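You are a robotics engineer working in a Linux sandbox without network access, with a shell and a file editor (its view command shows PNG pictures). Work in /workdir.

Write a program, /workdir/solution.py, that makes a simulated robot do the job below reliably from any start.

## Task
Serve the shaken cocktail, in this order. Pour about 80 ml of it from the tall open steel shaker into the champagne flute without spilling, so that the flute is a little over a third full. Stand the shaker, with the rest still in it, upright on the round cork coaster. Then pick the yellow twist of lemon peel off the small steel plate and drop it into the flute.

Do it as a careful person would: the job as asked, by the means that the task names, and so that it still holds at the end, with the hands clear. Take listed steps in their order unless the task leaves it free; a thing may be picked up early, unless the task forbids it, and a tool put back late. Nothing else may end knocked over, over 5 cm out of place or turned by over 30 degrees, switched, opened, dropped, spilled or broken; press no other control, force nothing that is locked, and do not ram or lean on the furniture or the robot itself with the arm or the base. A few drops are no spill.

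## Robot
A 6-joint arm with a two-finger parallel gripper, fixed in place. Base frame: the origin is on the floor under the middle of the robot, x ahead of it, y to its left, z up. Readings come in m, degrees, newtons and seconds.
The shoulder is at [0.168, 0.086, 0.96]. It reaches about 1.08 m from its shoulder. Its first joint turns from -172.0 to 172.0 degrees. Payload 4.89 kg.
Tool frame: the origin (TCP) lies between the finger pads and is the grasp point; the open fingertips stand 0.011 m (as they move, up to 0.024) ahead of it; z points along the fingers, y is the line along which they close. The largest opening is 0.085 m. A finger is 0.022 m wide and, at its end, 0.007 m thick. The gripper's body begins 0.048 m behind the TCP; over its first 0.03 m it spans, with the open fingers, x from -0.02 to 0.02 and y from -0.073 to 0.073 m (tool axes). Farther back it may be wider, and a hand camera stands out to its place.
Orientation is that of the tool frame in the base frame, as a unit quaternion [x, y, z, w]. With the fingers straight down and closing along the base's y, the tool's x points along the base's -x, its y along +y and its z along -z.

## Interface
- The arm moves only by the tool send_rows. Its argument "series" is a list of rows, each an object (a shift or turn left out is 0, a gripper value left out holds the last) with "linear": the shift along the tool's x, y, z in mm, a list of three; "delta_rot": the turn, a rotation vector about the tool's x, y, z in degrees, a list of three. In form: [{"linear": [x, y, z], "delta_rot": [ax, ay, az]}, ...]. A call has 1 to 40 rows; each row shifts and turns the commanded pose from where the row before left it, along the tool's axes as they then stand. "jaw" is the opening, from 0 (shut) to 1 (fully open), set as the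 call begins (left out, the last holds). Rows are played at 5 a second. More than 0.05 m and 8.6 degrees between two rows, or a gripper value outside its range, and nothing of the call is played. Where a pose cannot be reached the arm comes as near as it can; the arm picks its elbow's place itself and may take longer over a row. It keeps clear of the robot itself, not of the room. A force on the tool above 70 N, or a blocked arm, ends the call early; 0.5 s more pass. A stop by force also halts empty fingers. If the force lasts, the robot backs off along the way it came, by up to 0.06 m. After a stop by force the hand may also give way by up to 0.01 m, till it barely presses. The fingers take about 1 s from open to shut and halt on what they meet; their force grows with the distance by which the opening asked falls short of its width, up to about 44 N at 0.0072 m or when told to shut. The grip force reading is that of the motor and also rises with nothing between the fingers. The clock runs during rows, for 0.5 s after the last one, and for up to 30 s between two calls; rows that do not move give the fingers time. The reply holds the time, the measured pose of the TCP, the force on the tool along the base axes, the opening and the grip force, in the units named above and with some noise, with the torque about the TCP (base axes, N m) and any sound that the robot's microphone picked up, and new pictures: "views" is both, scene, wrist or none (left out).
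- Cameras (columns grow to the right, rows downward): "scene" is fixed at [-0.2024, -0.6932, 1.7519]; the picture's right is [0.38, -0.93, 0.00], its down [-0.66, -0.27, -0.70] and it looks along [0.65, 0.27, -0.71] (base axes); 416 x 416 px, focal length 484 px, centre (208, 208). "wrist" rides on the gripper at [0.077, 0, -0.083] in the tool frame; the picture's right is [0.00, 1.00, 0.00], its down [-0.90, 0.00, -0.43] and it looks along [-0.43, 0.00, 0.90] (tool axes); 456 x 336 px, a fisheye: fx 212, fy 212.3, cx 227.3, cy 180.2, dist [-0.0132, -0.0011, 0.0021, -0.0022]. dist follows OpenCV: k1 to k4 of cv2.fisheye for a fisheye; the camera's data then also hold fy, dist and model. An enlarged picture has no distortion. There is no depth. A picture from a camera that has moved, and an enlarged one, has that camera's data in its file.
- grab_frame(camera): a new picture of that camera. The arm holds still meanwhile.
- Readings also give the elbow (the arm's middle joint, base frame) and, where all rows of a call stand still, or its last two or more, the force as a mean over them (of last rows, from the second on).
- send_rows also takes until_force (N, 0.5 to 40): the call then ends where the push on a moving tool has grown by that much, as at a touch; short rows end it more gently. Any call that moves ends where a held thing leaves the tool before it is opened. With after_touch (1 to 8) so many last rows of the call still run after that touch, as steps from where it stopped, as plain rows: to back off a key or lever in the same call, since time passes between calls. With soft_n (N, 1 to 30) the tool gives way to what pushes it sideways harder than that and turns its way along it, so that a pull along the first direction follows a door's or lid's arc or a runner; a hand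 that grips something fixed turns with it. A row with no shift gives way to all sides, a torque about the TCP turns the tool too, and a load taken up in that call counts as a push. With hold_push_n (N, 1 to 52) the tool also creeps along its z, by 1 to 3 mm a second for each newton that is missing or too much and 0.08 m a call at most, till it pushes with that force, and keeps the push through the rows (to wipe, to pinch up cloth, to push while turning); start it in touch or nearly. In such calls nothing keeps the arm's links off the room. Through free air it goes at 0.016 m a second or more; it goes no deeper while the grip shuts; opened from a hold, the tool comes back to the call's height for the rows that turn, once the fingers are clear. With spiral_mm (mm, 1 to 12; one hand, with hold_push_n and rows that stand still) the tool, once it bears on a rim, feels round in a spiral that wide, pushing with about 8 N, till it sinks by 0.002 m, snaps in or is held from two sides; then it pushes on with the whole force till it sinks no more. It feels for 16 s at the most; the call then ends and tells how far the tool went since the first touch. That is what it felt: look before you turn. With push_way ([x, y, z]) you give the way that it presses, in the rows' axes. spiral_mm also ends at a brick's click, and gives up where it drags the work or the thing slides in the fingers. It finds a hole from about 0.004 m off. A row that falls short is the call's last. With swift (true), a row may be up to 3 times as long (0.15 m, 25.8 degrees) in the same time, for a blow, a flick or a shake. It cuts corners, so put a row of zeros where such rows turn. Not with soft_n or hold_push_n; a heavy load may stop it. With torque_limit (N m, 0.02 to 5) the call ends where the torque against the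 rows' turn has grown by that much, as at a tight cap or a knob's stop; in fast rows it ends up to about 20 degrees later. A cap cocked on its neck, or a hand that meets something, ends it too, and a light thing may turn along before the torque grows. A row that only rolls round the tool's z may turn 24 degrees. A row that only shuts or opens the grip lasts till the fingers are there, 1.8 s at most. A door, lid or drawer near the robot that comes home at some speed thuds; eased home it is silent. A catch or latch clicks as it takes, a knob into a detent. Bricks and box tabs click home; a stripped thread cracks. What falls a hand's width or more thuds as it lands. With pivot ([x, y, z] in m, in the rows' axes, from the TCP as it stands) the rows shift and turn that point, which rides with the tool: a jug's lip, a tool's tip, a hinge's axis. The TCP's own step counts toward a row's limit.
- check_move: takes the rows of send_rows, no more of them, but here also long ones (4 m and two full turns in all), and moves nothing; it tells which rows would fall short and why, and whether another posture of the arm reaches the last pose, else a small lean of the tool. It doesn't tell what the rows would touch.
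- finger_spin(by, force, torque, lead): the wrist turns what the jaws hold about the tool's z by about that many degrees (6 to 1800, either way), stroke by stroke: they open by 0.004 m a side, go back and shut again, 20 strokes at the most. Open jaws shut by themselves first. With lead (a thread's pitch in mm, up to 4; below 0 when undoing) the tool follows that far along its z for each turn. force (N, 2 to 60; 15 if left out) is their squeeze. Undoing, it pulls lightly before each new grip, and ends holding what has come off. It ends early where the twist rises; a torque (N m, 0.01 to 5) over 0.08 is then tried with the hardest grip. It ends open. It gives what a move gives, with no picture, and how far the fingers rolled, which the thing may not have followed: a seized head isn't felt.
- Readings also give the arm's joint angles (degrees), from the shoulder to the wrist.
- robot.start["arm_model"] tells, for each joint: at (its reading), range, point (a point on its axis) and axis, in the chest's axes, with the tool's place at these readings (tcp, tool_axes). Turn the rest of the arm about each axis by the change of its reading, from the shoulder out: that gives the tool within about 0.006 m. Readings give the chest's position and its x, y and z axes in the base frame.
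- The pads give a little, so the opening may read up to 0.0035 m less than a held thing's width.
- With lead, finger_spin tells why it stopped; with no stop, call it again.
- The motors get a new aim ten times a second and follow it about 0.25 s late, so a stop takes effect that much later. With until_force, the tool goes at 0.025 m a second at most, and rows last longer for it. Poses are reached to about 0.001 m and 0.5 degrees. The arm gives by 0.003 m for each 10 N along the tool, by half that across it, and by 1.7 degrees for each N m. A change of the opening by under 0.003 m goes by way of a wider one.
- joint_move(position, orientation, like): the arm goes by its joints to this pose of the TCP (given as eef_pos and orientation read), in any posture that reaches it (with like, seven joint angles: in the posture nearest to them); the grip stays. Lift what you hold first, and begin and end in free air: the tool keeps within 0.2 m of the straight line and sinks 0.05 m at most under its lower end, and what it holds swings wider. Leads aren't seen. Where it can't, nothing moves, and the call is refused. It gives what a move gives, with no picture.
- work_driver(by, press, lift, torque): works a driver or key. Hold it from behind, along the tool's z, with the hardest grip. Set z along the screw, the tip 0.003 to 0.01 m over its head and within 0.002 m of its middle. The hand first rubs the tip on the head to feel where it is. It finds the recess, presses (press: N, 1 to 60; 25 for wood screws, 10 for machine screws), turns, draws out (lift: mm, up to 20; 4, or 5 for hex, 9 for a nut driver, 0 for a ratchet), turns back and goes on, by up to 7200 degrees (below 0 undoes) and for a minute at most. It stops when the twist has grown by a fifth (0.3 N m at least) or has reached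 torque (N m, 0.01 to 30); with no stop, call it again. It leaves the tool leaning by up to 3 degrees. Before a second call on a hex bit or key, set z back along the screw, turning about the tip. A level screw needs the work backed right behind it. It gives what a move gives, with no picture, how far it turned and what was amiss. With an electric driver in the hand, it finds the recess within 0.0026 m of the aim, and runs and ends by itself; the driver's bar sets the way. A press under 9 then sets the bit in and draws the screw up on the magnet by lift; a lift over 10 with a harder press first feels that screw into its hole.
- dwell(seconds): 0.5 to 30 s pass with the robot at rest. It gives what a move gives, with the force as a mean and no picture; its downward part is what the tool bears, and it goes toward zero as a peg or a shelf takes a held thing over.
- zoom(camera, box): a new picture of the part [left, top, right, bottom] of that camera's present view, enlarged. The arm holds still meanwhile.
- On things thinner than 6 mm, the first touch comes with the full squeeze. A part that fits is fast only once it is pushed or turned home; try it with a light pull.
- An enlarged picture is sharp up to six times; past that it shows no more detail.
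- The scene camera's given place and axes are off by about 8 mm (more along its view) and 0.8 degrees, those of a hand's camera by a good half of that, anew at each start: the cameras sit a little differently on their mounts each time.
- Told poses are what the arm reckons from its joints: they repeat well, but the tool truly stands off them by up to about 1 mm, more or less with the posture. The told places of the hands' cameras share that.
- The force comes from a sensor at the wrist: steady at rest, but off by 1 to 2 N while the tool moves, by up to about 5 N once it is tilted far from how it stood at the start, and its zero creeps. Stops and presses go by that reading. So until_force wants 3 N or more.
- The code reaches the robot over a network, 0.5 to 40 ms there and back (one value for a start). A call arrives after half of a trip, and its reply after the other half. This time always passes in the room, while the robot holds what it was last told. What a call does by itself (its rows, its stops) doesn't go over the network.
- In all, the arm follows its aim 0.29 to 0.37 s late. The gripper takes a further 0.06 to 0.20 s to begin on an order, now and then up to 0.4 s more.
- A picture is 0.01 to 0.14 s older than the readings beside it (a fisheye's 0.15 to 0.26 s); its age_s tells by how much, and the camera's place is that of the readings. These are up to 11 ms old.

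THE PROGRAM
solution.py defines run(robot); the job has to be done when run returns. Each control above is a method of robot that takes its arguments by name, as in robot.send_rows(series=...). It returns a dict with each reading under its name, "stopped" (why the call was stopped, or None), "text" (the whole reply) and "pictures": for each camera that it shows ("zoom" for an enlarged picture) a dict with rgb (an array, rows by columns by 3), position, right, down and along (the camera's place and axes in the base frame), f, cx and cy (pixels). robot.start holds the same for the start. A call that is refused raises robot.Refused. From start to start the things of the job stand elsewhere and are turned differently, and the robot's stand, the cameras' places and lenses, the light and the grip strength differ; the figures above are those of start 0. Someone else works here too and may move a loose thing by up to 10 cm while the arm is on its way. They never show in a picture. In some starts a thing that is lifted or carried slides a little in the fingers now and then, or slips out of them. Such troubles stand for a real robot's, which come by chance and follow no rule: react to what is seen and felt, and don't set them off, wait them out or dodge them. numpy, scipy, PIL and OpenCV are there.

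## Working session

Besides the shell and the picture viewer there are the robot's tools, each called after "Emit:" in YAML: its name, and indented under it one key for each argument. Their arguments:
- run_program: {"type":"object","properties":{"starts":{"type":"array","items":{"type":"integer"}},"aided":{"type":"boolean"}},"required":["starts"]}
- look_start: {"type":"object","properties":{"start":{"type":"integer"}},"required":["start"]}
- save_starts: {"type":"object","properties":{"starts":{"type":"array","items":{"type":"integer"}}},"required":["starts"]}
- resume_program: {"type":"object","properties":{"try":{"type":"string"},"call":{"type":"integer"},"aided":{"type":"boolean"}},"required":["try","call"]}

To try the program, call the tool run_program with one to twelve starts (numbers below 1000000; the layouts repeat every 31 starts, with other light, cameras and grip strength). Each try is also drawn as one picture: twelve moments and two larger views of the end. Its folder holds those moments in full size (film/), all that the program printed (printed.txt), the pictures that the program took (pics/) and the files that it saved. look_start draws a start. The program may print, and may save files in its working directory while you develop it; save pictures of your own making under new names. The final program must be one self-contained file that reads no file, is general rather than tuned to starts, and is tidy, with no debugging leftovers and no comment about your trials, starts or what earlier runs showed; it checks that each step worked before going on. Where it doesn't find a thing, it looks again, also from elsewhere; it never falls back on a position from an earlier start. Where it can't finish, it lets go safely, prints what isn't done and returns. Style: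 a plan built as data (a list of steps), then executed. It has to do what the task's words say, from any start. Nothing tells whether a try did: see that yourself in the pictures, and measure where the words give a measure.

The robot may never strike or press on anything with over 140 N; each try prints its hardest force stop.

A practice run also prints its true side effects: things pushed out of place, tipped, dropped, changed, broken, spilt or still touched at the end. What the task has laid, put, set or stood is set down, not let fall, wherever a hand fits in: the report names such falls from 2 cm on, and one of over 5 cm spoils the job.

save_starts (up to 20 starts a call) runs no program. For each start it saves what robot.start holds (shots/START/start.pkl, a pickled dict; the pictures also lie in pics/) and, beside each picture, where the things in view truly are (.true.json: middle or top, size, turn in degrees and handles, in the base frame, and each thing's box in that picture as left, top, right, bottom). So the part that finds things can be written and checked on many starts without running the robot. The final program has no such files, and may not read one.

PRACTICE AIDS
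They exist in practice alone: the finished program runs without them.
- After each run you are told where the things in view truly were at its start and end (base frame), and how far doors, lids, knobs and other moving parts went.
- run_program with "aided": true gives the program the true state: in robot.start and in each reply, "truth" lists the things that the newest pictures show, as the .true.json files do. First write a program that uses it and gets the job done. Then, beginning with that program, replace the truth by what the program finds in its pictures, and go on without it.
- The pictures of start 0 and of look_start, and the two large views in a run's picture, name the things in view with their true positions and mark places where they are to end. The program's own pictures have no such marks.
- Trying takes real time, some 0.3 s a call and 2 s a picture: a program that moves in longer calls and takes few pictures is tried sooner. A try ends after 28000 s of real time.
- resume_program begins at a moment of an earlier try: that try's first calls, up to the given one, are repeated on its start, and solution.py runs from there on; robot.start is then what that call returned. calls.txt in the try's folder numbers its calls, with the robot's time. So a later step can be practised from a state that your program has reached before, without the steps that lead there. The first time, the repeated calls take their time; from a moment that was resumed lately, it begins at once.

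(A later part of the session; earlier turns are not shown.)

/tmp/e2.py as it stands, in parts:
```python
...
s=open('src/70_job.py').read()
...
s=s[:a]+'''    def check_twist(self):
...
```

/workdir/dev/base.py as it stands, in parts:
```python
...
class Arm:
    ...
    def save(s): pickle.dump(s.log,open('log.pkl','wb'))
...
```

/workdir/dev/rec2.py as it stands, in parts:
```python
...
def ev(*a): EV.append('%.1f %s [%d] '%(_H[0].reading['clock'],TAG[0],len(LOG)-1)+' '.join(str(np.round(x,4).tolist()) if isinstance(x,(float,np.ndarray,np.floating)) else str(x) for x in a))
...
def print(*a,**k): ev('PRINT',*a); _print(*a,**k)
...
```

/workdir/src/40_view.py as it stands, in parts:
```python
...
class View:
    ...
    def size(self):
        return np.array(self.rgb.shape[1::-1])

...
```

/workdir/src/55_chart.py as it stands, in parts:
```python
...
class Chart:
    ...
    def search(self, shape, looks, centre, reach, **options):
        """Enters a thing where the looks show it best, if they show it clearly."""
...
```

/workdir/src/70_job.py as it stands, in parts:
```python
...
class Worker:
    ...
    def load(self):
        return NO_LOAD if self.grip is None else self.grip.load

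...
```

Emit:
run_program:
  starts: [150,151,152,153,154,156,157,160]

```text
start 150: the program ran to its end; ended at 319 s after 214 calls; force stops 0; side effects: none; picture: runs/032_start150/film.png
truly, at the start (base frame, m): cocktail shaker middle [0.114, -0.574, 1.008], turned -125.0 degrees; champagne flute middle [0.43, -0.461, 0.991], turned -68.0 degrees; coaster middle [0.547, -0.346, 0.923], turned 86.0 degrees; lemon twist middle [0.518, -0.609, 0.927], turned 0.0 degrees; Ivystill gin bottle middle [0.124, -0.378, 1.036], turned 6.0 degrees; sugar syrup bottle middle [-0.159, -0.572, 0.985], turned -75.0 degrees; shaker cap middle [-0.11, -0.378, 0.988], turned 0.0 degrees; ice cube middle [-0.242, -0.508, 0.99], turned -2.0 degrees; strainer lid middle [-0.11, -0.378, 0.958], turned 0.0 degrees; lemon juice bottle middle [-0.252, -0.608, 0.985], turned -5.0 degrees; ice cube middle [-0.246, -0.49, 0.966], turned 0.0 degrees; gallery tray middle [-0.212, -0.548, 0.963], turned 0.0 degrees; ice cube middle [-0.284, -0.505, 0.989], turned 3.0 degrees; ice cube middle [-0.263, -0.521, 0.965], turned -1.0 degrees; ice cup middle [-0.262, -0.5, 0.964], turned 0.0 degrees
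truly, at the end (base frame, m): cocktail shaker middle [0.547, -0.345, 1.014], turned 1.0 degrees; champagne flute middle [0.43, -0.461, 0.991], turned -68.0 degrees; coaster middle [0.547, -0.346, 0.923], turned 86.0 degrees; jigger middle [0.331, -0.445, 0.958], turned 0.0 degrees; garnish plate middle [0.52, -0.614, 0.926], turned 0.0 degrees; Ivystill gin bottle middle [0.124, -0.378, 1.036], turned 6.0 degrees
truly, parts that move: grenadine pump slides from 0 (shut) to 13 (open) mm: -0 at the start, -0 to -0 on the way, -0 at the end
SHOVE shaker [ 66. -20.]
Could not pick up the shaker: the shaker is not where it was
SHOVE flute [77.  2.]
Could not pour 80 ml into the flute: the flute is not where it was
SHOVE coaster [ 45. -54.]
Could not stand the shaker on the coaster: the coaster is not where it was
SHOVE plate [-18. -25.]
Could not pick up the twist: the plate has moved
SHOVE flute [-24. -55.]
Could not drop the twist into the flute: the flute is not where it was
Served 76 ml with the twist; the shaker stands on the coaster.
u31>40/h112 0 0 26 66 76 u40>49/h110

start 151: the program ran to its end; ended at 303 s after 200 calls; force stops 0; side effects: none; picture: runs/032_start151/film.png
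truly, at the start (base frame, m): cocktail shaker middle [0.022, -0.526, 1.008], turned 3.0 degrees; champagne flute middle [0.183, -0.552, 0.991], turned 129.0 degrees; coaster middle [0.476, -0.377, 0.923], turned -170.0 degrees; lemon twist middle [0.468, -0.609, 0.927], turned 0.0 degrees; Ivystill gin bottle middle [0.074, -0.378, 1.036], turned 6.0 degrees; sugar syrup bottle middle [-0.209, -0.572, 0.985], turned -75.0 degrees; shaker cap middle [-0.16, -0.378, 0.988], turned 0.0 degrees; strainer lid middle [-0.16, -0.378, 0.958], turned 0.0 degrees; ice cube middle [-0.292, -0.508, 0.99], turned -2.0 degrees; gallery tray middle [-0.262, -0.548, 0.963], turned 0.0 degrees; ice cube middle [-0.296, -0.49, 0.966], turned 0.0 degrees; lemon juice bottle middle [-0.302, -0.608, 0.985], turned -5.0 degrees; ice cube middle [-0.313, -0.521, 0.965], turned -1.0 degrees; ice cube middle [-0.334, -0.505, 0.989], turned 3.0 degrees; ice cup middle [-0.312, -0.5, 0.964], turned 0.0 degrees; jigger middle [0.281, -0.445, 0.958], turned 0.0 degrees
truly, at the end (base frame, m): cocktail shaker middle [0.475, -0.379, 1.014], turned 108.0 degrees; champagne flute middle [0.183, -0.552, 0.991], turned 129.0 degrees; coaster middle [0.476, -0.377, 0.923], turned -171.0 degrees; ice cube middle [0.666, -0.424, 1.007], turned -151.0 degrees; ice cube middle [0.664, -0.379, 1.007], turned 154.0 degrees; ice cube middle [0.663, -0.395, 0.983], turned -179.0 degrees; ice cube middle [0.75, -0.42, 0.984], turned -61.0 degrees; ice pail middle [0.71, -0.4, 0.97], turned 0.0 degrees; grenadine pump middle [0.925, -0.391, 1.165], slid to -0.0 (shut 0.0, open 0.013); ice tongs middle [0.63, -0.588, 0.935], turned 88.0 degrees
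truly, parts that move: glasswasher start button slides from 0 (shut) to 2 (open) mm: -0 at the start, -0 to -0 on the way, -0 at the end; grenadine pump slides from 0 (shut) to 13 (open) mm: -0 at the start, -0 to -0 on the way, -0 at the end
SHOVE shaker [24. -9.]
Could not pick up the shaker: the shaker has moved
SHOVE flute [ 12. -18.]
Could not pour 80 ml into the flute: the flute has moved
SHOVE coaster [  3. -73.]
Could not stand the shaker on the coaster: the coaster is not where it was
SHOVE plate [11. 60.]
Could not pick up the twist: the plate is not where it was
SHOVE flute [-44. -27.]
Could not drop the twist into the flute: the flute is not where it was
Served 83 ml with the twist; the shaker stands on the coaster.
u36>33/h116 u33>45/h117 0 20 60 82

start 152: the program ran to its end; ended at 477 s after 291 calls; force stops 0; side effects: none; picture: runs/032_start152/film.png
truly, at the start (base frame, m): cocktail shaker middle [0.15, -0.697, 1.008], turned 50.0 degrees; champagne flute middle [0.382, -0.416, 0.991], turned -7.0 degrees; coaster middle [0.542, -0.42, 0.923], turned 144.0 degrees; lemon twist middle [0.518, -0.659, 0.927], turned 0.0 degrees
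truly, at the end (base frame, m): cocktail shaker middle [0.545, -0.418, 1.014], turned 100.0 degrees; champagne flute middle [0.382, -0.416, 0.991], turned -7.0 degrees; coaster middle [0.542, -0.42, 0.923], turned 144.0 degrees; jigger middle [0.331, -0.495, 0.958], turned 0.0 degrees; Ivystill gin bottle middle [0.124, -0.428, 1.036], turned 6.0 degrees; garnish plate middle [0.52, -0.66, 0.926], turned 0.0 degrees
truly, parts that move: grenadine pump slides from 0 (shut) to 13 (open) mm: -0 at the start, -0 to -0 on the way, -0 at the end
SHOVE shaker [-23.  95.]
Could not pick up the shaker: the shaker is not where it was
SHOVE flute [-23.  44.]
Could not pour 80 ml into the flute: the flute is not where it was
Could not pour 80 ml into the flute: the shaker has slid far in the fingers
SHOVE coaster [-17. -20.]
Could not stand the shaker on the coaster: the coaster has moved
SHOVE plate [-94.   0.]
Could not pick up the twist: the plate is not where it was
SHOVE flute [-39.  66.]
Could not drop the twist into the flute: the flute is not where it was
Served 79 ml with the twist; the shaker stands on the coaster.
u32>21/h138 0 u35>37/h137 0 0 u37>42/h139 0 0 0 u51>47/h141 0 0 0 4 33 68 79

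start 153: the program ran to its end; ended at 434 s after 267 calls; force stops 0; side effects: none; picture: runs/032_start153/film.png
truly, at the start (base frame, m): cocktail shaker middle [0.221, -0.571, 1.008], turned -84.0 degrees; champagne flute middle [0.345, -0.727, 0.991], turned 12.0 degrees; coaster middle [0.506, -0.465, 0.923], turned -99.0 degrees; lemon twist middle [0.568, -0.659, 0.927], turned 0.0 degrees; Ivystill gin bottle middle [0.174, -0.428, 1.036], turned 6.0 degrees; shaker cap middle [-0.06, -0.428, 0.988], turned 0.0 degrees; strainer lid middle [-0.06, -0.428, 0.958], turned 0.0 degrees; sugar syrup bottle middle [-0.109, -0.622, 0.985], turned -75.0 degrees; jigger middle [0.381, -0.495, 0.958], turned 0.0 degrees
truly, at the end (base frame, m): cocktail shaker middle [0.507, -0.465, 1.014], turned 4.0 degrees; champagne flute middle [0.345, -0.727, 0.991], turned 12.0 degrees; coaster middle [0.506, -0.465, 0.923], turned -99.0 degrees; jigger middle [0.381, -0.495, 0.958], turned 0.0 degrees; garnish plate middle [0.57, -0.659, 0.926], turned 0.0 degrees; Ivystill gin bottle middle [0.174, -0.428, 1.036], turned 6.0 degrees
SHOVE shaker [ 28. -18.]
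Could not pick up the shaker: the shaker has moved
SHOVE flute [-89.  -0.]
Could not pour 80 ml into the flute: the flute is not where it was
Could not pour 80 ml into the flute: the shaker has slid far in the fingers
SHOVE coaster [-8. 31.]
Could not stand the shaker on the coaster: the coaster is not where it was
SHOVE plate [-72. -66.]
Could not pick up the twist: the plate is not where it was
SHOVE flute [23. 74.]
Could not drop the twist into the flute: the flute is not where it was
Served 79 ml with the twist; the shaker stands on the coaster.
u32>23/h138 u23>43/h140 0 0 0 0 0 36 75 78

start 154: the program ran to its end; ended at 328 s after 207 calls; force stops 0; side effects: none; picture: runs/032_start154/film.png
truly, at the start (base frame, m): cocktail shaker middle [0.07, -0.619, 1.008], turned -107.0 degrees; champagne flute middle [0.336, -0.725, 0.991], turned 107.0 degrees; coaster middle [0.437, -0.494, 0.923], turned -173.0 degrees; lemon twist middle [0.468, -0.659, 0.927], turned 0.0 degrees; Ivystill gin bottle middle [0.074, -0.428, 1.036], turned 6.0 degrees; jigger middle [0.281, -0.495, 0.958], turned 0.0 degrees
truly, at the end (base frame, m): cocktail shaker middle [0.438, -0.493, 1.014], turned -31.0 degrees; champagne flute middle [0.336, -0.725, 0.991], turned 107.0 degrees; coaster middle [0.437, -0.494, 0.923], turned -173.0 degrees; jigger middle [0.281, -0.495, 0.958], turned 0.0 degrees; garnish plate middle [0.47, -0.66, 0.926], turned 0.0 degrees; ice cube middle [0.666, -0.474, 1.007], turned -151.0 degrees; ice tongs middle [0.63, -0.638, 0.935], turned 88.0 degrees; ice cube middle [0.664, -0.429, 1.007], turned 154.0 degrees; ice cube middle [0.695, -0.492, 0.983], turned -75.0 degrees; ice cube middle [0.71, -0.45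, 1.007], turned 30.0 degrees; ice cube middle [0.71, -0.45, 0.984], turned 0.0 degrees; ice cube middle [0.707, -0.402, 1.007], turned 92.0 degrees; Ivystill gin bottle middle [0.074, -0.428, 1.036], turned 6.0 degrees
SHOVE shaker [ 48. -27.]
Could not pick up the shaker: the shaker is not where it was
SHOVE flute [-45. -18.]
Could not pour 80 ml into the flute: the flute is not where it was
SHOVE coaster [  6. -21.]
Could not stand the shaker on the coaster: the coaster is not where it was
SHOVE plate [-23.   8.]
Could not pick up the twist: the plate has moved
SHOVE flute [-23.  14.]
Could not drop the twist into the flute: the flute has moved
Served 80 ml with the twist; the shaker stands on the coaster.
u36>34/h115 u34>44/h117 0 0 7 49 71 80

start 156: the program ran to its end; ended at 518 s after 295 calls; force stops 0; side effects: none; picture: runs/032_start156/film.png
truly, at the start (base frame, m): cocktail shaker middle [0.151, -0.561, 1.008], turned -169.0 degrees; champagne flute middle [0.295, -0.56, 0.991], turned -4.0 degrees; coaster middle [0.553, -0.408, 0.923], turned 81.0 degrees; lemon twist middle [0.568, -0.609, 0.927], turned 0.0 degrees
truly, at the end (base frame, m): cocktail shaker middle [0.552, -0.412, 1.014], turned -54.0 degrees; champagne flute middle [0.295, -0.56, 0.991], turned -4.0 degrees; coaster middle [0.553, -0.408, 0.923], turned 81.0 degrees; jigger middle [0.381, -0.445, 0.958], turned 0.0 degrees; Ivystill gin bottle middle [0.174, -0.378, 1.036], turned 6.0 degrees; garnish plate middle [0.57, -0.611, 0.926], turned 0.0 degrees; ice cube middle [0.766, -0.424, 1.007], turned -151.0 degrees
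truly, parts that move: grenadine pump slides from 0 (shut) to 13 (open) mm: -0 at the start, -0 to -0 on the way, -0 at the end
SHOVE shaker [13. 53.]
Could not pick up the shaker: the shaker is not where it was
SHOVE flute [ 26. -11.]
Could not pour 80 ml into the flute: the flute has moved
Could not pour 80 ml into the flute: the shaker has slid far in the fingers
Could not pour 80 ml into the flute: the shaker has slid far in the fingers
SHOVE coaster [42.  2.]
Could not stand the shaker on the coaster: the coaster is not where it was
SHOVE plate [-53. -17.]
Could not pick up the twist: the plate is not where it was
SHOVE flute [-47.  36.]
Could not drop the twist into the flute: the flute is not where it was
Served 77 ml with the twist; the shaker stands on the coaster.
u36>28/h140 u35>28/h140 u28>48/h143 0 0 0 70 76 u45>46/h114

start 157: the program ran to its end; ended at 340 s after 221 calls; force stops 0; side effects: none; picture: runs/032_start157/film.png
truly, at the start (base frame, m): cocktail shaker middle [0.241, -0.465, 1.008], turned 96.0 degrees; champagne flute middle [0.265, -0.59, 0.991], turned -131.0 degrees; coaster middle [0.428, -0.464, 0.923], turned -6.0 degrees; lemon twist middle [0.518, -0.659, 0.927], turned 0.0 degrees; jigger middle [0.331, -0.495, 0.958], turned 0.0 degrees; Ivystill gin bottle middle [0.124, -0.428, 1.036], turned 6.0 degrees
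truly, at the end (base frame, m): cocktail shaker middle [0.427, -0.454, 1.014], turned -174.0 degrees; champagne flute middle [0.265, -0.59, 0.991], turned -131.0 degrees; coaster middle [0.428, -0.464, 0.923], turned -6.0 degrees; jigger middle [0.331, -0.495, 0.958], turned 0.0 degrees; Ivystill gin bottle middle [0.124, -0.428, 1.036], turned 6.0 degrees; garnish plate middle [0.52, -0.656, 0.926], turned 0.0 degrees; ice cube middle [0.716, -0.474, 1.007], turned -151.0 degrees
SHOVE shaker [ 8. 70.]
Could not pick up the shaker: the shaker is not where it was
SHOVE flute [ -5. -26.]
Could not pour 80 ml into the flute: the flute has moved
SHOVE coaster [91.  5.]
Could not stand the shaker on the coaster: the coaster is not where it was
Could not stand the shaker on the coaster: the arm fell short of its pose
SHOVE plate [11. 65.]
Could not pick up the twist: the plate is not where it was
SHOVE flute [-26. -36.]
Could not drop the twist into the flute: the flute is not where it was
Served 84 ml with the twist; the shaker stands on the coaster.
0 8 44 73 83 u28>19/h110

start 160: the program ran to its end; ended at 419 s after 268 calls; force stops 0; side effects: shaker was dropped, not set down; picture: runs/032_start160/film.png
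truly, at the start (base frame, m): cocktail shaker middle [0.196, -0.61, 1.008], turned 177.0 degrees; champagne flute middle [0.442, -0.349, 0.991], turned 171.0 degrees; coaster middle [0.554, -0.384, 0.923], turned -120.0 degrees; lemon twist middle [0.568, -0.609, 0.927], turned 0.0 degrees; jigger middle [0.381, -0.445, 0.958], turned 0.0 degrees; Ivystill gin bottle middle [0.174, -0.378, 1.036], turned 6.0 degrees
truly, at the end (base frame, m): cocktail shaker middle [0.435, -0.446, 1.012], turned 52.0 degrees; champagne flute middle [0.442, -0.349, 0.991], turned 171.0 degrees; coaster middle [0.555, -0.383, 0.923], turned -120.0 degrees; lemon twist middle [0.568, -0.609, 0.927], turned 0.0 degrees; jigger middle [0.378, -0.445, 0.958], turned 0.0 degrees; Ivystill gin bottle middle [0.174, -0.378, 1.036], turned 6.0 degrees; garnish plate middle [0.57, -0.61, 0.926], turned 0.0 degrees
truly, parts that move: grenadine pump slides from 0 (shut) to 13 (open) mm: -0 at the start, -0 to -0 on the way, -0 at the end
SHOVE shaker [54. 75.]
Could not pick up the shaker: the shaker is not where it was
SHOVE flute [41. 83.]
Could not pour 80 ml into the flute: the flute is not where it was
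Could not pour 80 ml into the flute: too little comes out of the shaker
Could not pour 80 ml into the flute: the shaker has slid far in the fingers
Could not pour 80 ml into the flute: no room for the hand at the shaker
Could not pour 80 ml into the flute: no room for the hand at the shaker
SHOVE coaster [ 9. 39.]
Could not stand the shaker on the coaster: the coaster is not where it was
Could not stand the shaker on the coaster: stopped in row 16: the held thing left the tool; the commanded pose is now the measured one
Could not stand the shaker on the coaster: the arm fell short of its pose
Could not stand the shaker on the coaster: the shaker is not where it was
Could not stand the shaker on the coaster: no sight of the shaker
Not done: stand the shaker on the coaster; pick up the twist; drop the twist into the flute; take the hand clear
u32>32/h150 u32>34/h148 0 0 0 0 11 46 48 42 44 45 45 58 68 78
```

```bash
cd /workdir; grep -v survey runs/032_start160/ev.txt | grep -v find_mouth | cut -c1-190; echo; grep stand_sh runs/032_start157/ev.txt | cut -c1-190
```

```text
60.7 pick_up_shaker [15] begin shaker [45.0, 0.11, 28.0] 0.0403
62.0 pick_up_shaker [16] fit shaker [0.2298, -0.5253, 0.9201] [-20.2, 9.4] 0.0428
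62.0 pick_up_shaker [16] PRINT Could not pick up the shaker: the shaker is not where it was
67.6 pick_up_shaker [24] best_place shaker 2 [0.196, -0.6097, 0.9201] 0.4139
77.7 pick_up_shaker [24] begin shaker [-175.0, 0.165, 32.0] 0.0404
79.0 pick_up_shaker [25] fit shaker [0.196, -0.6101, 0.9201] [0.0, -0.4] 0.6526
83.0 pick_up_shaker [26] fit shaker [0.1962, -0.6101, 0.9201] [0.3, 0.0] 0.5877
89.8 pick_up_shaker [27] seen_in [53.9, 0.0, -28.3] 32.25 d 4.8 0.4303 h 114 pitch 31.6423 open 0.0748 [3.0, 2.3, -3.5]
96.6 pick_up_shaker [28] seen_in [25.0, -0.6, -6.2] 32.5 d 8.2 0.4212 h 150 pitch 31.9594 open 0.0792 [1.9, 2.7, -7.1]
109.6 pour [29] seen_in [29.0, -0.3, -4.8] 34.25 d 12.4 0.4609 h 148 pitch 62.5957 open 0.0785 [-0.7, -0.2, -5.3]
109.6 pour [30] fit flute [0.5072, -0.258, 0.9201] [24.5, 8.4] 0.1027
109.6 pour [30] PRINT Could not pour 80 ml into the flute: the flute is not where it was
116.2 pour [38] best_place flute 2 [0.4407, -0.3484, 0.9201] 0.4619
121.6 pour [39] seen_in [28.4, 0.0, -6.3] 43.5 d 15.0 0.5154 h 150 pitch 64.226 open 0.0785 [-1.3, 0.6, -5.1]
121.6 pour [40] fit flute [0.44, -0.349, 0.9201] [-0.7, -0.5] 0.4699
127.9 pour [40] begin flute [-85.0, 0.0] 0.0799
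133.4 pour [41] seen_in [28.5, -0.3, -6.0] 41.5 d 14.3 0.4687 h 149 pitch 102.4374 open 0.0785 [0.7, -1.0, -2.3]
133.4 pour [42] drink_in_flute 0.0 [0.7, -1.0, -2.3] [-85.0, 102.25, 0.0]
142.6 pour [43] seen_in [28.6, -0.6, -6.0] 41.75 d 14.6 0.4882 h 150 pitch 106.1915 open 0.0785 [1.2, -1.2, -1.6]
150.2 pour [44] seen_in [28.7, -0.3, -5.7] 41.75 d 14.9 0.5282 h 150 pitch 110.7276 open 0.0785 [1.1, -2.1, -2.2]
150.2 pour [45] drink_in_flute 0.0 [1.1, -2.1, -2.2] [-85.0, 110.75, 0.0]
157.7 pour [46] seen_in [28.7, -0.3, -5.7] 41.5 d 14.8 0.5422 h 150 pitch 113.6055 open 0.0785 [1.4, -1.6, -1.6]
157.7 pour [47] drink_in_flute 0.0 [1.4, -1.6, -1.6] [-85.0, 113.75, 0.0]
164.4 pour [48] seen_in [29.1, -0.6, -5.9] 40.75 d 14.5 0.565 h 149 pitch 117.1076 open 0.0785 [1.8, -1.2, -1.6]
164.4 pour [49] drink_in_flute 0.0 [1.8, -1.2, -1.6] [-85.0, 116.75, 0.0]
171.2 pour [50] seen_in [29.3, -0.6, -5.8] 39.75 d 14.3 0.5296 h 149 pitch 119.8833 open 0.0785 [2.1, -1.2, -0.8]
171.2 pour [51] drink_in_flute 11.8978 [2.1, -1.2, -0.8] [-85.0, 119.75, 0.0]
178.2 pour [52] seen_in [29.1, -0.6, -6.0] 40.25 d 14.2 0.5144 h 149 pitch 122.8124 open 0.0785 [1.8, -1.3, -0.7]
178.2 pour [53] drink_in_flute 46.3416 [1.8, -1.3, -0.7] [-85.0, 122.75, 0.0]
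190.2 pour [53] PRINT Could not pour 80 ml into the flute: too little comes out of the shaker
209.5 pour [54] seen_in [30.6, 0.0, -7.3] 50.25 d 18.9 0.5197 h 150 pitch 64.5655 open 0.078 [-1.2, -1.0, -4.0]
209.5 pour [55] fit flute [0.4405, -0.3504, 0.9201] [-1.5, -0.4] 0.4225
217.2 pour [55] begin flute [-35.0, 0.0] 0.0492
222.7 pour [56] seen_in [32.6, 0.0, -10.2] 54.5 d 20.6 0.517 h 148 pitch 118.3477 open 0.0772 [1.7, 0.5, -2.4]
228.6 pour [56] PRINT Could not pour 80 ml into the flute: the shaker has slid far in the fingers
229.9 pour [56] PRINT Could not pour 80 ml into the flute: no room for the hand at the shaker
231.5 pour [56] PRINT Could not pour 80 ml into the flute: no room for the hand at the shaker
238.5 pour [57] seen_in [31.1, 0.0, -10.9] 58.0 d 20.6 0.4471 h 149 pitch 84.8519 open 0.0772 [0.3, -1.5, -3.1]
238.5 pour [58] fit flute [0.4428, -0.3478, 0.9201] [2.3, 2.5] 0.5534
243.8 pour [58] begin flute [-35.0, 0.0] 0.0519
249.3 pour [59] seen_in [32.7, 0.0, -12.5] 58.25 d 21.2 0.522 h 147 pitch 122.5359 open 0.0772 [2.1, 0.0, -2.6]
249.3 pour [60] drink_in_flute 48.3525 [2.1, 0.0, -2.6] [-395.0, 122.5, 0.0]
258.2 pour [61] seen_in [32.8, -0.3, -12.3] 57.5 d 21.0 0.5393 h 147 pitch 126.63 open 0.0772 [2.8, -0.3, -2.7]
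258.2 pour [62] drink_in_flute 42.8364 [2.8, -0.3, -2.7] [-395.0, 126.5, 0.0]
266.3 pour [63] seen_in [32.3, 0.0, -12.6] 59.0 d 21.2 0.5671 h 147 pitch 131.2796 open 0.0772 [3.1, -0.1, -3.1]
266.3 pour [64] drink_in_flute 44.8364 [3.1, -0.1, -3.1] [-395.0, 131.453, 0.0]
273.4 pour [65] seen_in [32.6, 0.0, -12.2] 58.0 d 21.2 0.5702 h 147 pitch 133.8314 open 0.0772 [2.8, 0.4, -2.9]
273.4 pour [66] drink_in_flute 45.3376 [2.8, 0.4, -2.9] [-395.0, 133.8571, 0.0]
280.3 pour [67] seen_in [32.5, 0.0, -12.4] 58.5 d 21.2 0.5572 h 147 pitch 136.371 open 0.0772 [3.3, 0.6, -3.3]
280.3 pour [68] drink_in_flute 45.8393 [3.3, 0.6, -3.3] [-395.0, 136.2613, 0.0]
287.3 pour [69] seen_in [34.9, 0.0, -11.3] 51.75 d 20.4 0.5207 h 144 pitch 138.9986 open 0.0772 [3.9, 1.0, -3.1]
287.3 pour [70] drink_in_flute 58.407 [3.9, 1.0, -3.1] [-395.0, 138.6655, 0.0]
293.6 pour [71] seen_in [35.2, 0.0, -11.2] 50.75 d 20.1 0.5044 h 144 pitch 139.9843 open 0.0772 [3.6, 0.3, -3.2]
293.6 pour [72] drink_in_flute 68.9612 [3.6, 0.3, -3.2] [-395.0, 140.2078, 0.0]
299.4 pour [73] seen_in [35.0, 0.0, -11.2] 51.25 d 20.3 0.5052 h 144 pitch 141.0387 open 0.0772 [3.5, 0.3, -2.5]
299.4 pour [74] drink_in_flute 78.9295 [3.5, 0.3, -2.5] [-395.0, 140.9963, 0.0]
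307.5 pour [74] weight [0.0, 0.1, 0.2] 78.9295
319.6 stand_shaker [75] seen_in [33.7, 0.3, -11.7] 54.75 d 20.8 0.4684 h 146 pitch 81.84 open 0.0772 [-0.2, -1.5, -2.0]
319.6 stand_shaker [76] fit coaster [0.5711, -0.3336, 0.9201] [8.5, 11.7] 0.1103
319.6 stand_shaker [76] PRINT Could not stand the shaker on the coaster: the coaster is not where it was
332.9 stand_shaker [84] best_place coaster 2 [0.5546, -0.3833, 0.9201] 0.7052
341.0 stand_shaker [85] seen_in [35.3, 0.3, -11.7] 51.75 d 20.5 0.446 h 144 pitch 81.68 open 0.0772 [0.1, -1.9, -1.1]
341.0 stand_shaker [86] fit coaster [0.554, -0.3852, 0.9201] [-0.6, -1.9] 0.7514
347.2 stand_shaker [86] play stopped in row 16: the held thing left the tool; the commanded pose is now the measured one
347.2 stand_shaker [86] PRINT Could not stand the shaker on the coaster: stopped in row 16: the held thing left the tool; the commanded pose is now the measured one
357.0 stand_shaker [86] PRINT Could not stand the shaker on the coaster: the arm fell short of its pose
363.3 stand_shaker [86] begin shaker [60.0, 0.165, 28.0] 0.0283
364.6 stand_shaker [87] fit shaker [0.4825, -0.4375, 0.9201] [3.5, 2.8] 0.1348
364.6 stand_shaker [87] PRINT Could not stand the shaker on the coaster: the shaker is not where it was
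370.1 stand_shaker [95] best_place shaker 2 [0.485, -0.4274, 0.9201] 0.1224
380.9 stand_shaker [103] best_place shaker 4 [0.435, -0.6194, 0.9201] 0.1938
392.7 stand_shaker [111] best_place shaker 6 [0.435, -0.6194, 0.9201] 0.1939
404.6 stand_shaker [119] best_place shaker 8 [0.434, -0.6194, 0.9201] 0.1973
415.6 stand_shaker [127] best_place shaker 10 [0.434, -0.6194, 0.9201] 0.2021
415.6 stand_shaker [127] PRINT Could not stand the shaker on the coaster: no sight of the shaker
415.6 stand_shaker [127] PRINT Not done: stand the shaker on the coaster; pick up the twist; drop the twist into the flute; take the hand clear

181.7 stand_shaker [44] seen_in [56.2, 0.0, -29.5] 29.5 d 2.1 0.5692 h 111 pitch 66.4005 open 0.0743 [-1.1, 0.0, -3.4]
181.7 stand_shaker [45] fit coaster [0.5007, -0.4748, 0.92] [-17.8, -15.5] 0.1377
181.7 stand_shaker [45] PRINT Could not stand the shaker on the coaster: the coaster is not where it was
188.9 stand_shaker [53] best_place coaster 2 [0.4275, -0.4653, 0.92] 0.5145
199.9 stand_shaker [53] PRINT Could not stand the shaker on the coaster: the arm fell short of its pose
208.2 stand_shaker [54] seen_in [59.3, 0.6, -25.6] 19.75 d -4.1 0.4926 h 110 pitch 58.4554 open 0.0749 [0.2, 0.4, -1.3]
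208.2 stand_shaker [55] fit coaster [0.4295, -0.4657, 0.92] [2.0, -0.4] 0.6322
215.4 stand_shaker [55] begin coaster [-90.0, 0.165] 0.0148
216.7 stand_shaker [56] seen_in [57.3, 0.0, -26.0] 25.75 d 1.4 0.4436 h 112 pitch 19.6971 open 0.0749 [-1.3, -0.2, -2.3]
221.7 stand_shaker [57] best_place coaster 1 [0.4275, -0.4657, 0.92] 0.588
223.1 stand_shaker [58] seen_in [58.2, 0.9, -26.5] 25.0 d 0.5 0.4832 h 111 pitch 25.7659 open 0.0749 [-0.7, 0.1, -1.4]
230.3 stand_shaker [58] play stopped in row 15: the force on the tool changed by as much as was asked; the commanded pose now lies on the row's line, as far along as the tool got
230.3 stand_shaker [58] touch_down -0.0298 [0.4294, -0.4651, 1.0381]
242.7 stand_shaker [59] fit coaster [0.4278, -0.465, 0.92] [-1.7, 0.6] 0.5589
242.7 stand_shaker [60] fit shaker [0.4264, -0.4533, 0.926] [-2.4, 13.0] 0.6006
```

View /workdir/runs/032_start160/film.png

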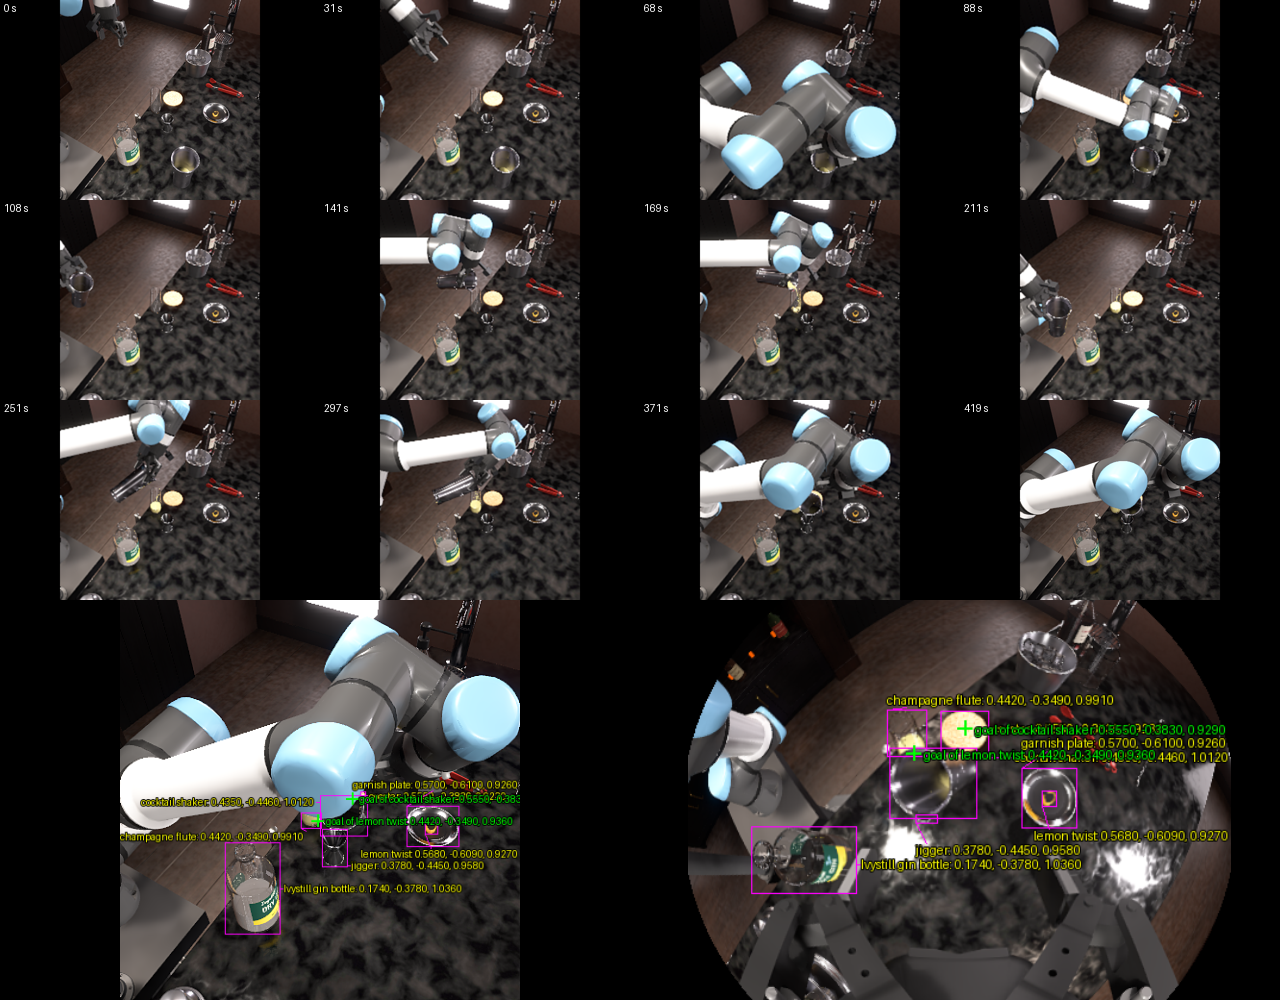

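```bash
cd /workdir; cat > dev/lifts.py <<'E'
import glob,re,sys
for f in sorted(sum((glob.glob(f'runs/{p}_*/ev.txt') for p in sys.argv[1:]),[]),key=lambda f:(f.split('start')[1],f)):
    L=open(f).read().split('\n'); out=[]
    for k,l in enumerate(L):
        m=re.search(r'begin shaker \[(.*), (.*), (.*)\]',l)
        if m:
            S=[]
            for x in L[k+1:]:
                if 'begin shaker' in x: break
                q=re.search(r'seen_in \[.*?\] (\S+) d (\S+) \S+ h (\d+) pitch (\S+) open (\S+)',x)
                if q: S.append(q.groups())
            if S: out.append('p%s r%s: '%(m.group(3)[:2],m.group(2)[2:4])+' '.join('%d/%d/%s'%(float(u),float(d),h) for u,d,h,p,o in S[:3]+S[-1:])+' o'+S[0][4][3:])
    print(f[5:8],f.split('start')[1][:3],' | '.join(out))
E
python dev/lifts.py 019 020 029 030 032
```

```text
019 124 
020 125 
020 126 
019 127 
020 128 
020 129 
020 130 
020 131 
020 132 
020 133 
020 134 
020 135 
020 136 
020 137 
029 138 p32 r16: 31/4/113 32/5/114 31/4/113 32/5/113 o752
029 139 p32 r16: 33/5/115 28/8/118 28/8/118 42/18/119 o749
030 139 p32 r16: 32/4/115 34/5/115 33/5/115 52/25/117 o749
029 140 p36 r16: 35/7/115 34/10/115 35/10/115 47/16/115 o752 | p36 r16: 35/7/115 31/12/108 31/12/109 48/15/111 o748 | p36 r16: 35/7/116 36/7/116 36/7/116 36/9/114 o748
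029 141 p36 r06: 37/7/116 37/7/116 35/6/115 36/7/115 o752
029 142 p32 r16: 32/4/112 33/4/112 33/4/112 42/10/111 o749
029 143 p36 r16: 35/7/114 36/7/114 39/9/115 41/18/112 o744
029 144 p28 r16: 29/2/113 28/2/112 29/2/112 29/1/112 o752
029 145 p36 r16: 36/7/116 36/7/116 37/7/116 37/7/116 o748
029 146 p36 r16: 36/7/117 36/7/117 37/7/118 36/7/117 o748
029 147 p36 r16: 36/7/116 36/7/116 36/7/116 36/7/116 o747
029 148 p28 r11: 27/1/112 28/2/112 32/6/110 43/11/108 o752
029 149 p32 r16: 32/4/113 32/5/113 33/5/113 33/5/113 o749
030 150 p32 r16: 31/4/113 32/4/113 32/7/114 40/13/110 o752
032 150 p32 r16: 31/4/113 31/6/113 34/7/112 49/17/110 o752
030 151 p36 r11: 37/8/116 37/7/116 44/12/116 51/19/114 o752
032 151 p36 r11: 36/7/116 33/11/116 45/13/117 47/15/116 o752
030 152 p32 r16: 31/4/113 31/4/113 32/4/113 34/7/111 o748
032 152 p32 r16: 32/5/114 21/3/138 24/5/141 51/16/142 o751 | p32 r16: 32/4/114 31/4/113 32/4/113 40/9/111 o745
030 153 p32 r16: 31/4/113 32/6/113 36/6/114 36/8/114 o752
032 153 p32 r16: 32/4/113 23/4/138 28/8/140 49/14/142 o752 | p32 r16: 32/4/112 31/4/112 32/4/113 42/11/113 o747
030 154 p36 r16: 36/7/116 36/7/116 36/7/116 38/10/116 o752
032 154 p36 r16: 36/7/116 34/9/116 35/9/116 51/21/116 o752
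030 155 p36 r16: 36/7/115 36/7/115 36/6/114 42/17/113 o753
030 156 p36 r11: 36/7/116 29/7/137 31/7/137 43/21/129 o752
032 156 p36 r11: 36/7/116 28/6/141 29/9/140 50/15/143 o752 | p36 r11: 35/7/116 28/6/140 48/14/143 48/15/142 o748 | p36 r11: 36/7/116 38/8/117 41/9/117 45/17/114 o748
030 157 p28 r16: 28/1/111 28/2/111 28/1/111 28/2/111 o743
032 157 p28 r16: 28/1/111 28/2/111 28/1/111 25/0/111 o743
030 158 p32 r16: 32/4/113 32/4/113 35/6/112 48/17/106 o743
030 159 p28 r16: 27/1/111 27/1/111 30/2/111 30/3/111 o749
030 160 p32 r16: 31/5/114 29/8/112 33/11/110 52/18/111 o744
032 160 p32 r16: 32/4/114 32/8/150 34/12/148 51/20/144 o748
```

```bash
cd /workdir; awk '$2>178 && $2<210' runs/032_start157/calls.txt | cut -c1-250 | head -40; ls runs/032_start157/film; python - <<'E'
import pickle,numpy as np
np.set_printoptions(precision=3,suppress=True,linewidth=150)
d=pickle.load(open('runs/032_start157/log.pkl','rb'))
for i in range(43,57): e=d['log'][i]; print(i,e['cam'],e['clock'],e['aim'],e['force'])
print(d['places'],d['start']['chest position'],d['start']['arm_model']['point'][0])
E
```

```text
105 180.3 s send_rows
106 181.7 s dwell
107 181.7 s grab_frame
108 183.1 s zoom
109 184.5 s dwell
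110 184.9 s check_move
111 187.6 s send_rows
112 188.9 s dwell
113 188.9 s zoom
114 189.0 s zoom
115 189.0 s zoom
116 189.1 s zoom
117 189.2 s zoom
118 189.2 s zoom
119 189.3 s zoom
120 189.3 s zoom
121 190.1 s check_move
122 190.3 s check_move
123 190.5 s check_move
124 196.2 s send_rows
125 199.9 s send_rows
126 201.2 s dwell
127 201.8 s check_move
128 206.9 s send_rows
129 208.2 s dwell
130 208.2 s grab_frame
131 209.8 s zoom
00_0s.png
01_16s.png
02_52s.png
03_77s.png
04_97s.png
05_116s.png
06_139s.png
07_165s.png
08_201s.png
09_256s.png
10_305s.png
11_340s.png
43 wrist 158.1 [   0.341   -0.603    1.114 -190.     110.943    0.   ] [-0.9, 0.6, -3.0]
44 wrist 181.7 [   0.271   -0.335    1.07  -335.      66.5      0.   ] [-1.1, 0.0, -3.4]
45 wrist 181.7 [   0.271   -0.335    1.07  -335.      66.5      0.   ] [-1.1, 0.0, -3.4]
46 wrist 188.9 [   0.278   -0.226    1.083 -355.      58.5      0.   ] [-1.3, 0.5, -3.8]
47 wrist 188.9 [   0.278   -0.226    1.083 -355.      58.5      0.   ] [-1.3, 0.5, -3.8]
48 wrist 188.9 [   0.278   -0.226    1.083 -355.      58.5      0.   ] [-1.3, 0.5, -3.8]
49 wrist 188.9 [   0.278   -0.226    1.083 -355.      58.5      0.   ] [-1.3, 0.5, -3.8]
50 scene 188.9 [   0.278   -0.226    1.083 -355.      58.5      0.   ] [-1.3, 0.5, -3.8]
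51 scene 188.9 [   0.278   -0.226    1.083 -355.      58.5      0.   ] [-1.3, 0.5, -3.8]
52 scene 188.9 [   0.278   -0.226    1.083 -355.      58.5      0.   ] [-1.3, 0.5, -3.8]
53 scene 188.9 [   0.278   -0.226    1.083 -355.      58.5      0.   ] [-1.3, 0.5, -3.8]
54 wrist 208.2 [  0.248  -0.239   1.045 260.     58.5     0.   ] [0.2, 0.4, -1.3]
55 wrist 208.2 [  0.248  -0.239   1.045 260.     58.5     0.   ] [0.2, 0.4, -1.3]
56 wrist 216.7 [  0.43   -0.47    1.201 270.     19.75    0.   ] [-1.3, -0.2, -2.3]
{'plate': array([ 0.52, -0.66,  0.92]), 'coaster': array([ 0.428, -0.465,  0.92 ]), 'jigger': array([ 0.33 , -0.495,  0.92 ]), 'bottle': array([ 0.124, -0.428,  0.92 ]), 'flute': array([ 0.265, -0.59 ,  0.92 ]), 'shaker': array([ 0.426, -0.453,  0.926])} [0.0001, 0.0, 0.96] [0.06, 0.0, 0.0]
```

View /workdir/runs/032_start157/film.png

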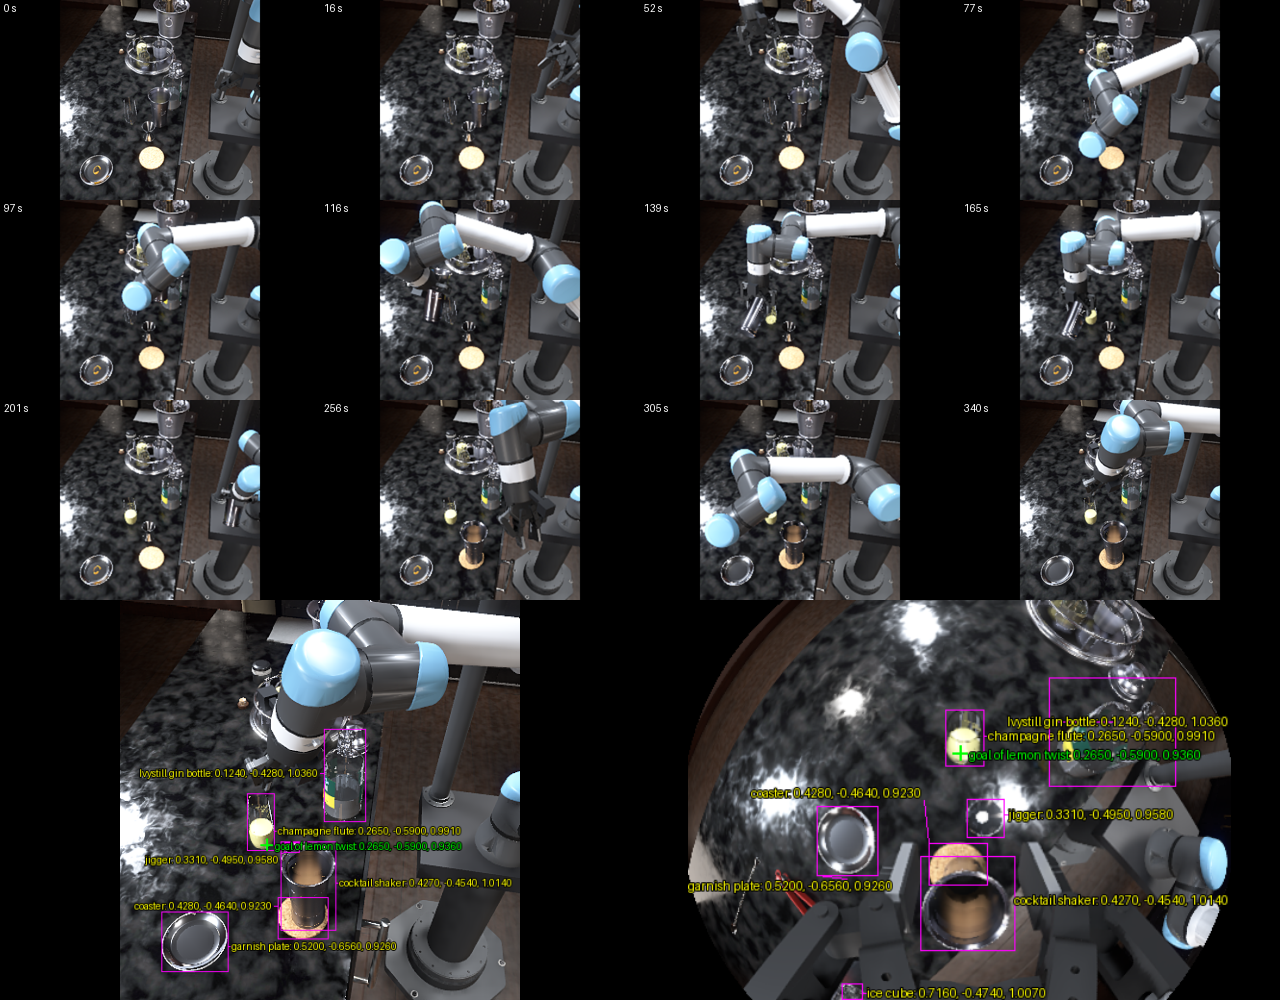

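```bash
cd /workdir; python - <<'E'
from PIL import Image
a=Image.open('runs/032_start157/film/08_201s.png'); print(a.size)
import pickle,numpy as np
d=pickle.load(open('runs/032_start157/log.pkl','rb'))
ims=[a.convert('RGB').resize((a.size[0]*2,a.size[1]*2))]+[Image.fromarray(d['log'][54]['pic']['rgb'])]
W=sum(i.size[0] for i in ims); o=Image.new('RGB',(W,max(i.size[1] for i in ims))); x=0
for i in ims: o.paste(i,(x,0)); x+=i.size[0]
o.save('v/s.png')
print({k:v for k,v in d['start']['pictures']['scene'].items() if k!='rgb'})
E
```

```text
(640, 400)
{'position': array([ 0.8905, -0.3606,  1.751 ]), 'right': array([-0.1721,  0.9851,  0.    ]), 'down': array([ 0.7042,  0.1231, -0.6992]), 'along': array([-0.6888, -0.1204, -0.7149]), 'f': 483.0, 'cx': 208.0, 'cy': 208.0, 'age_s': 0.024}
```

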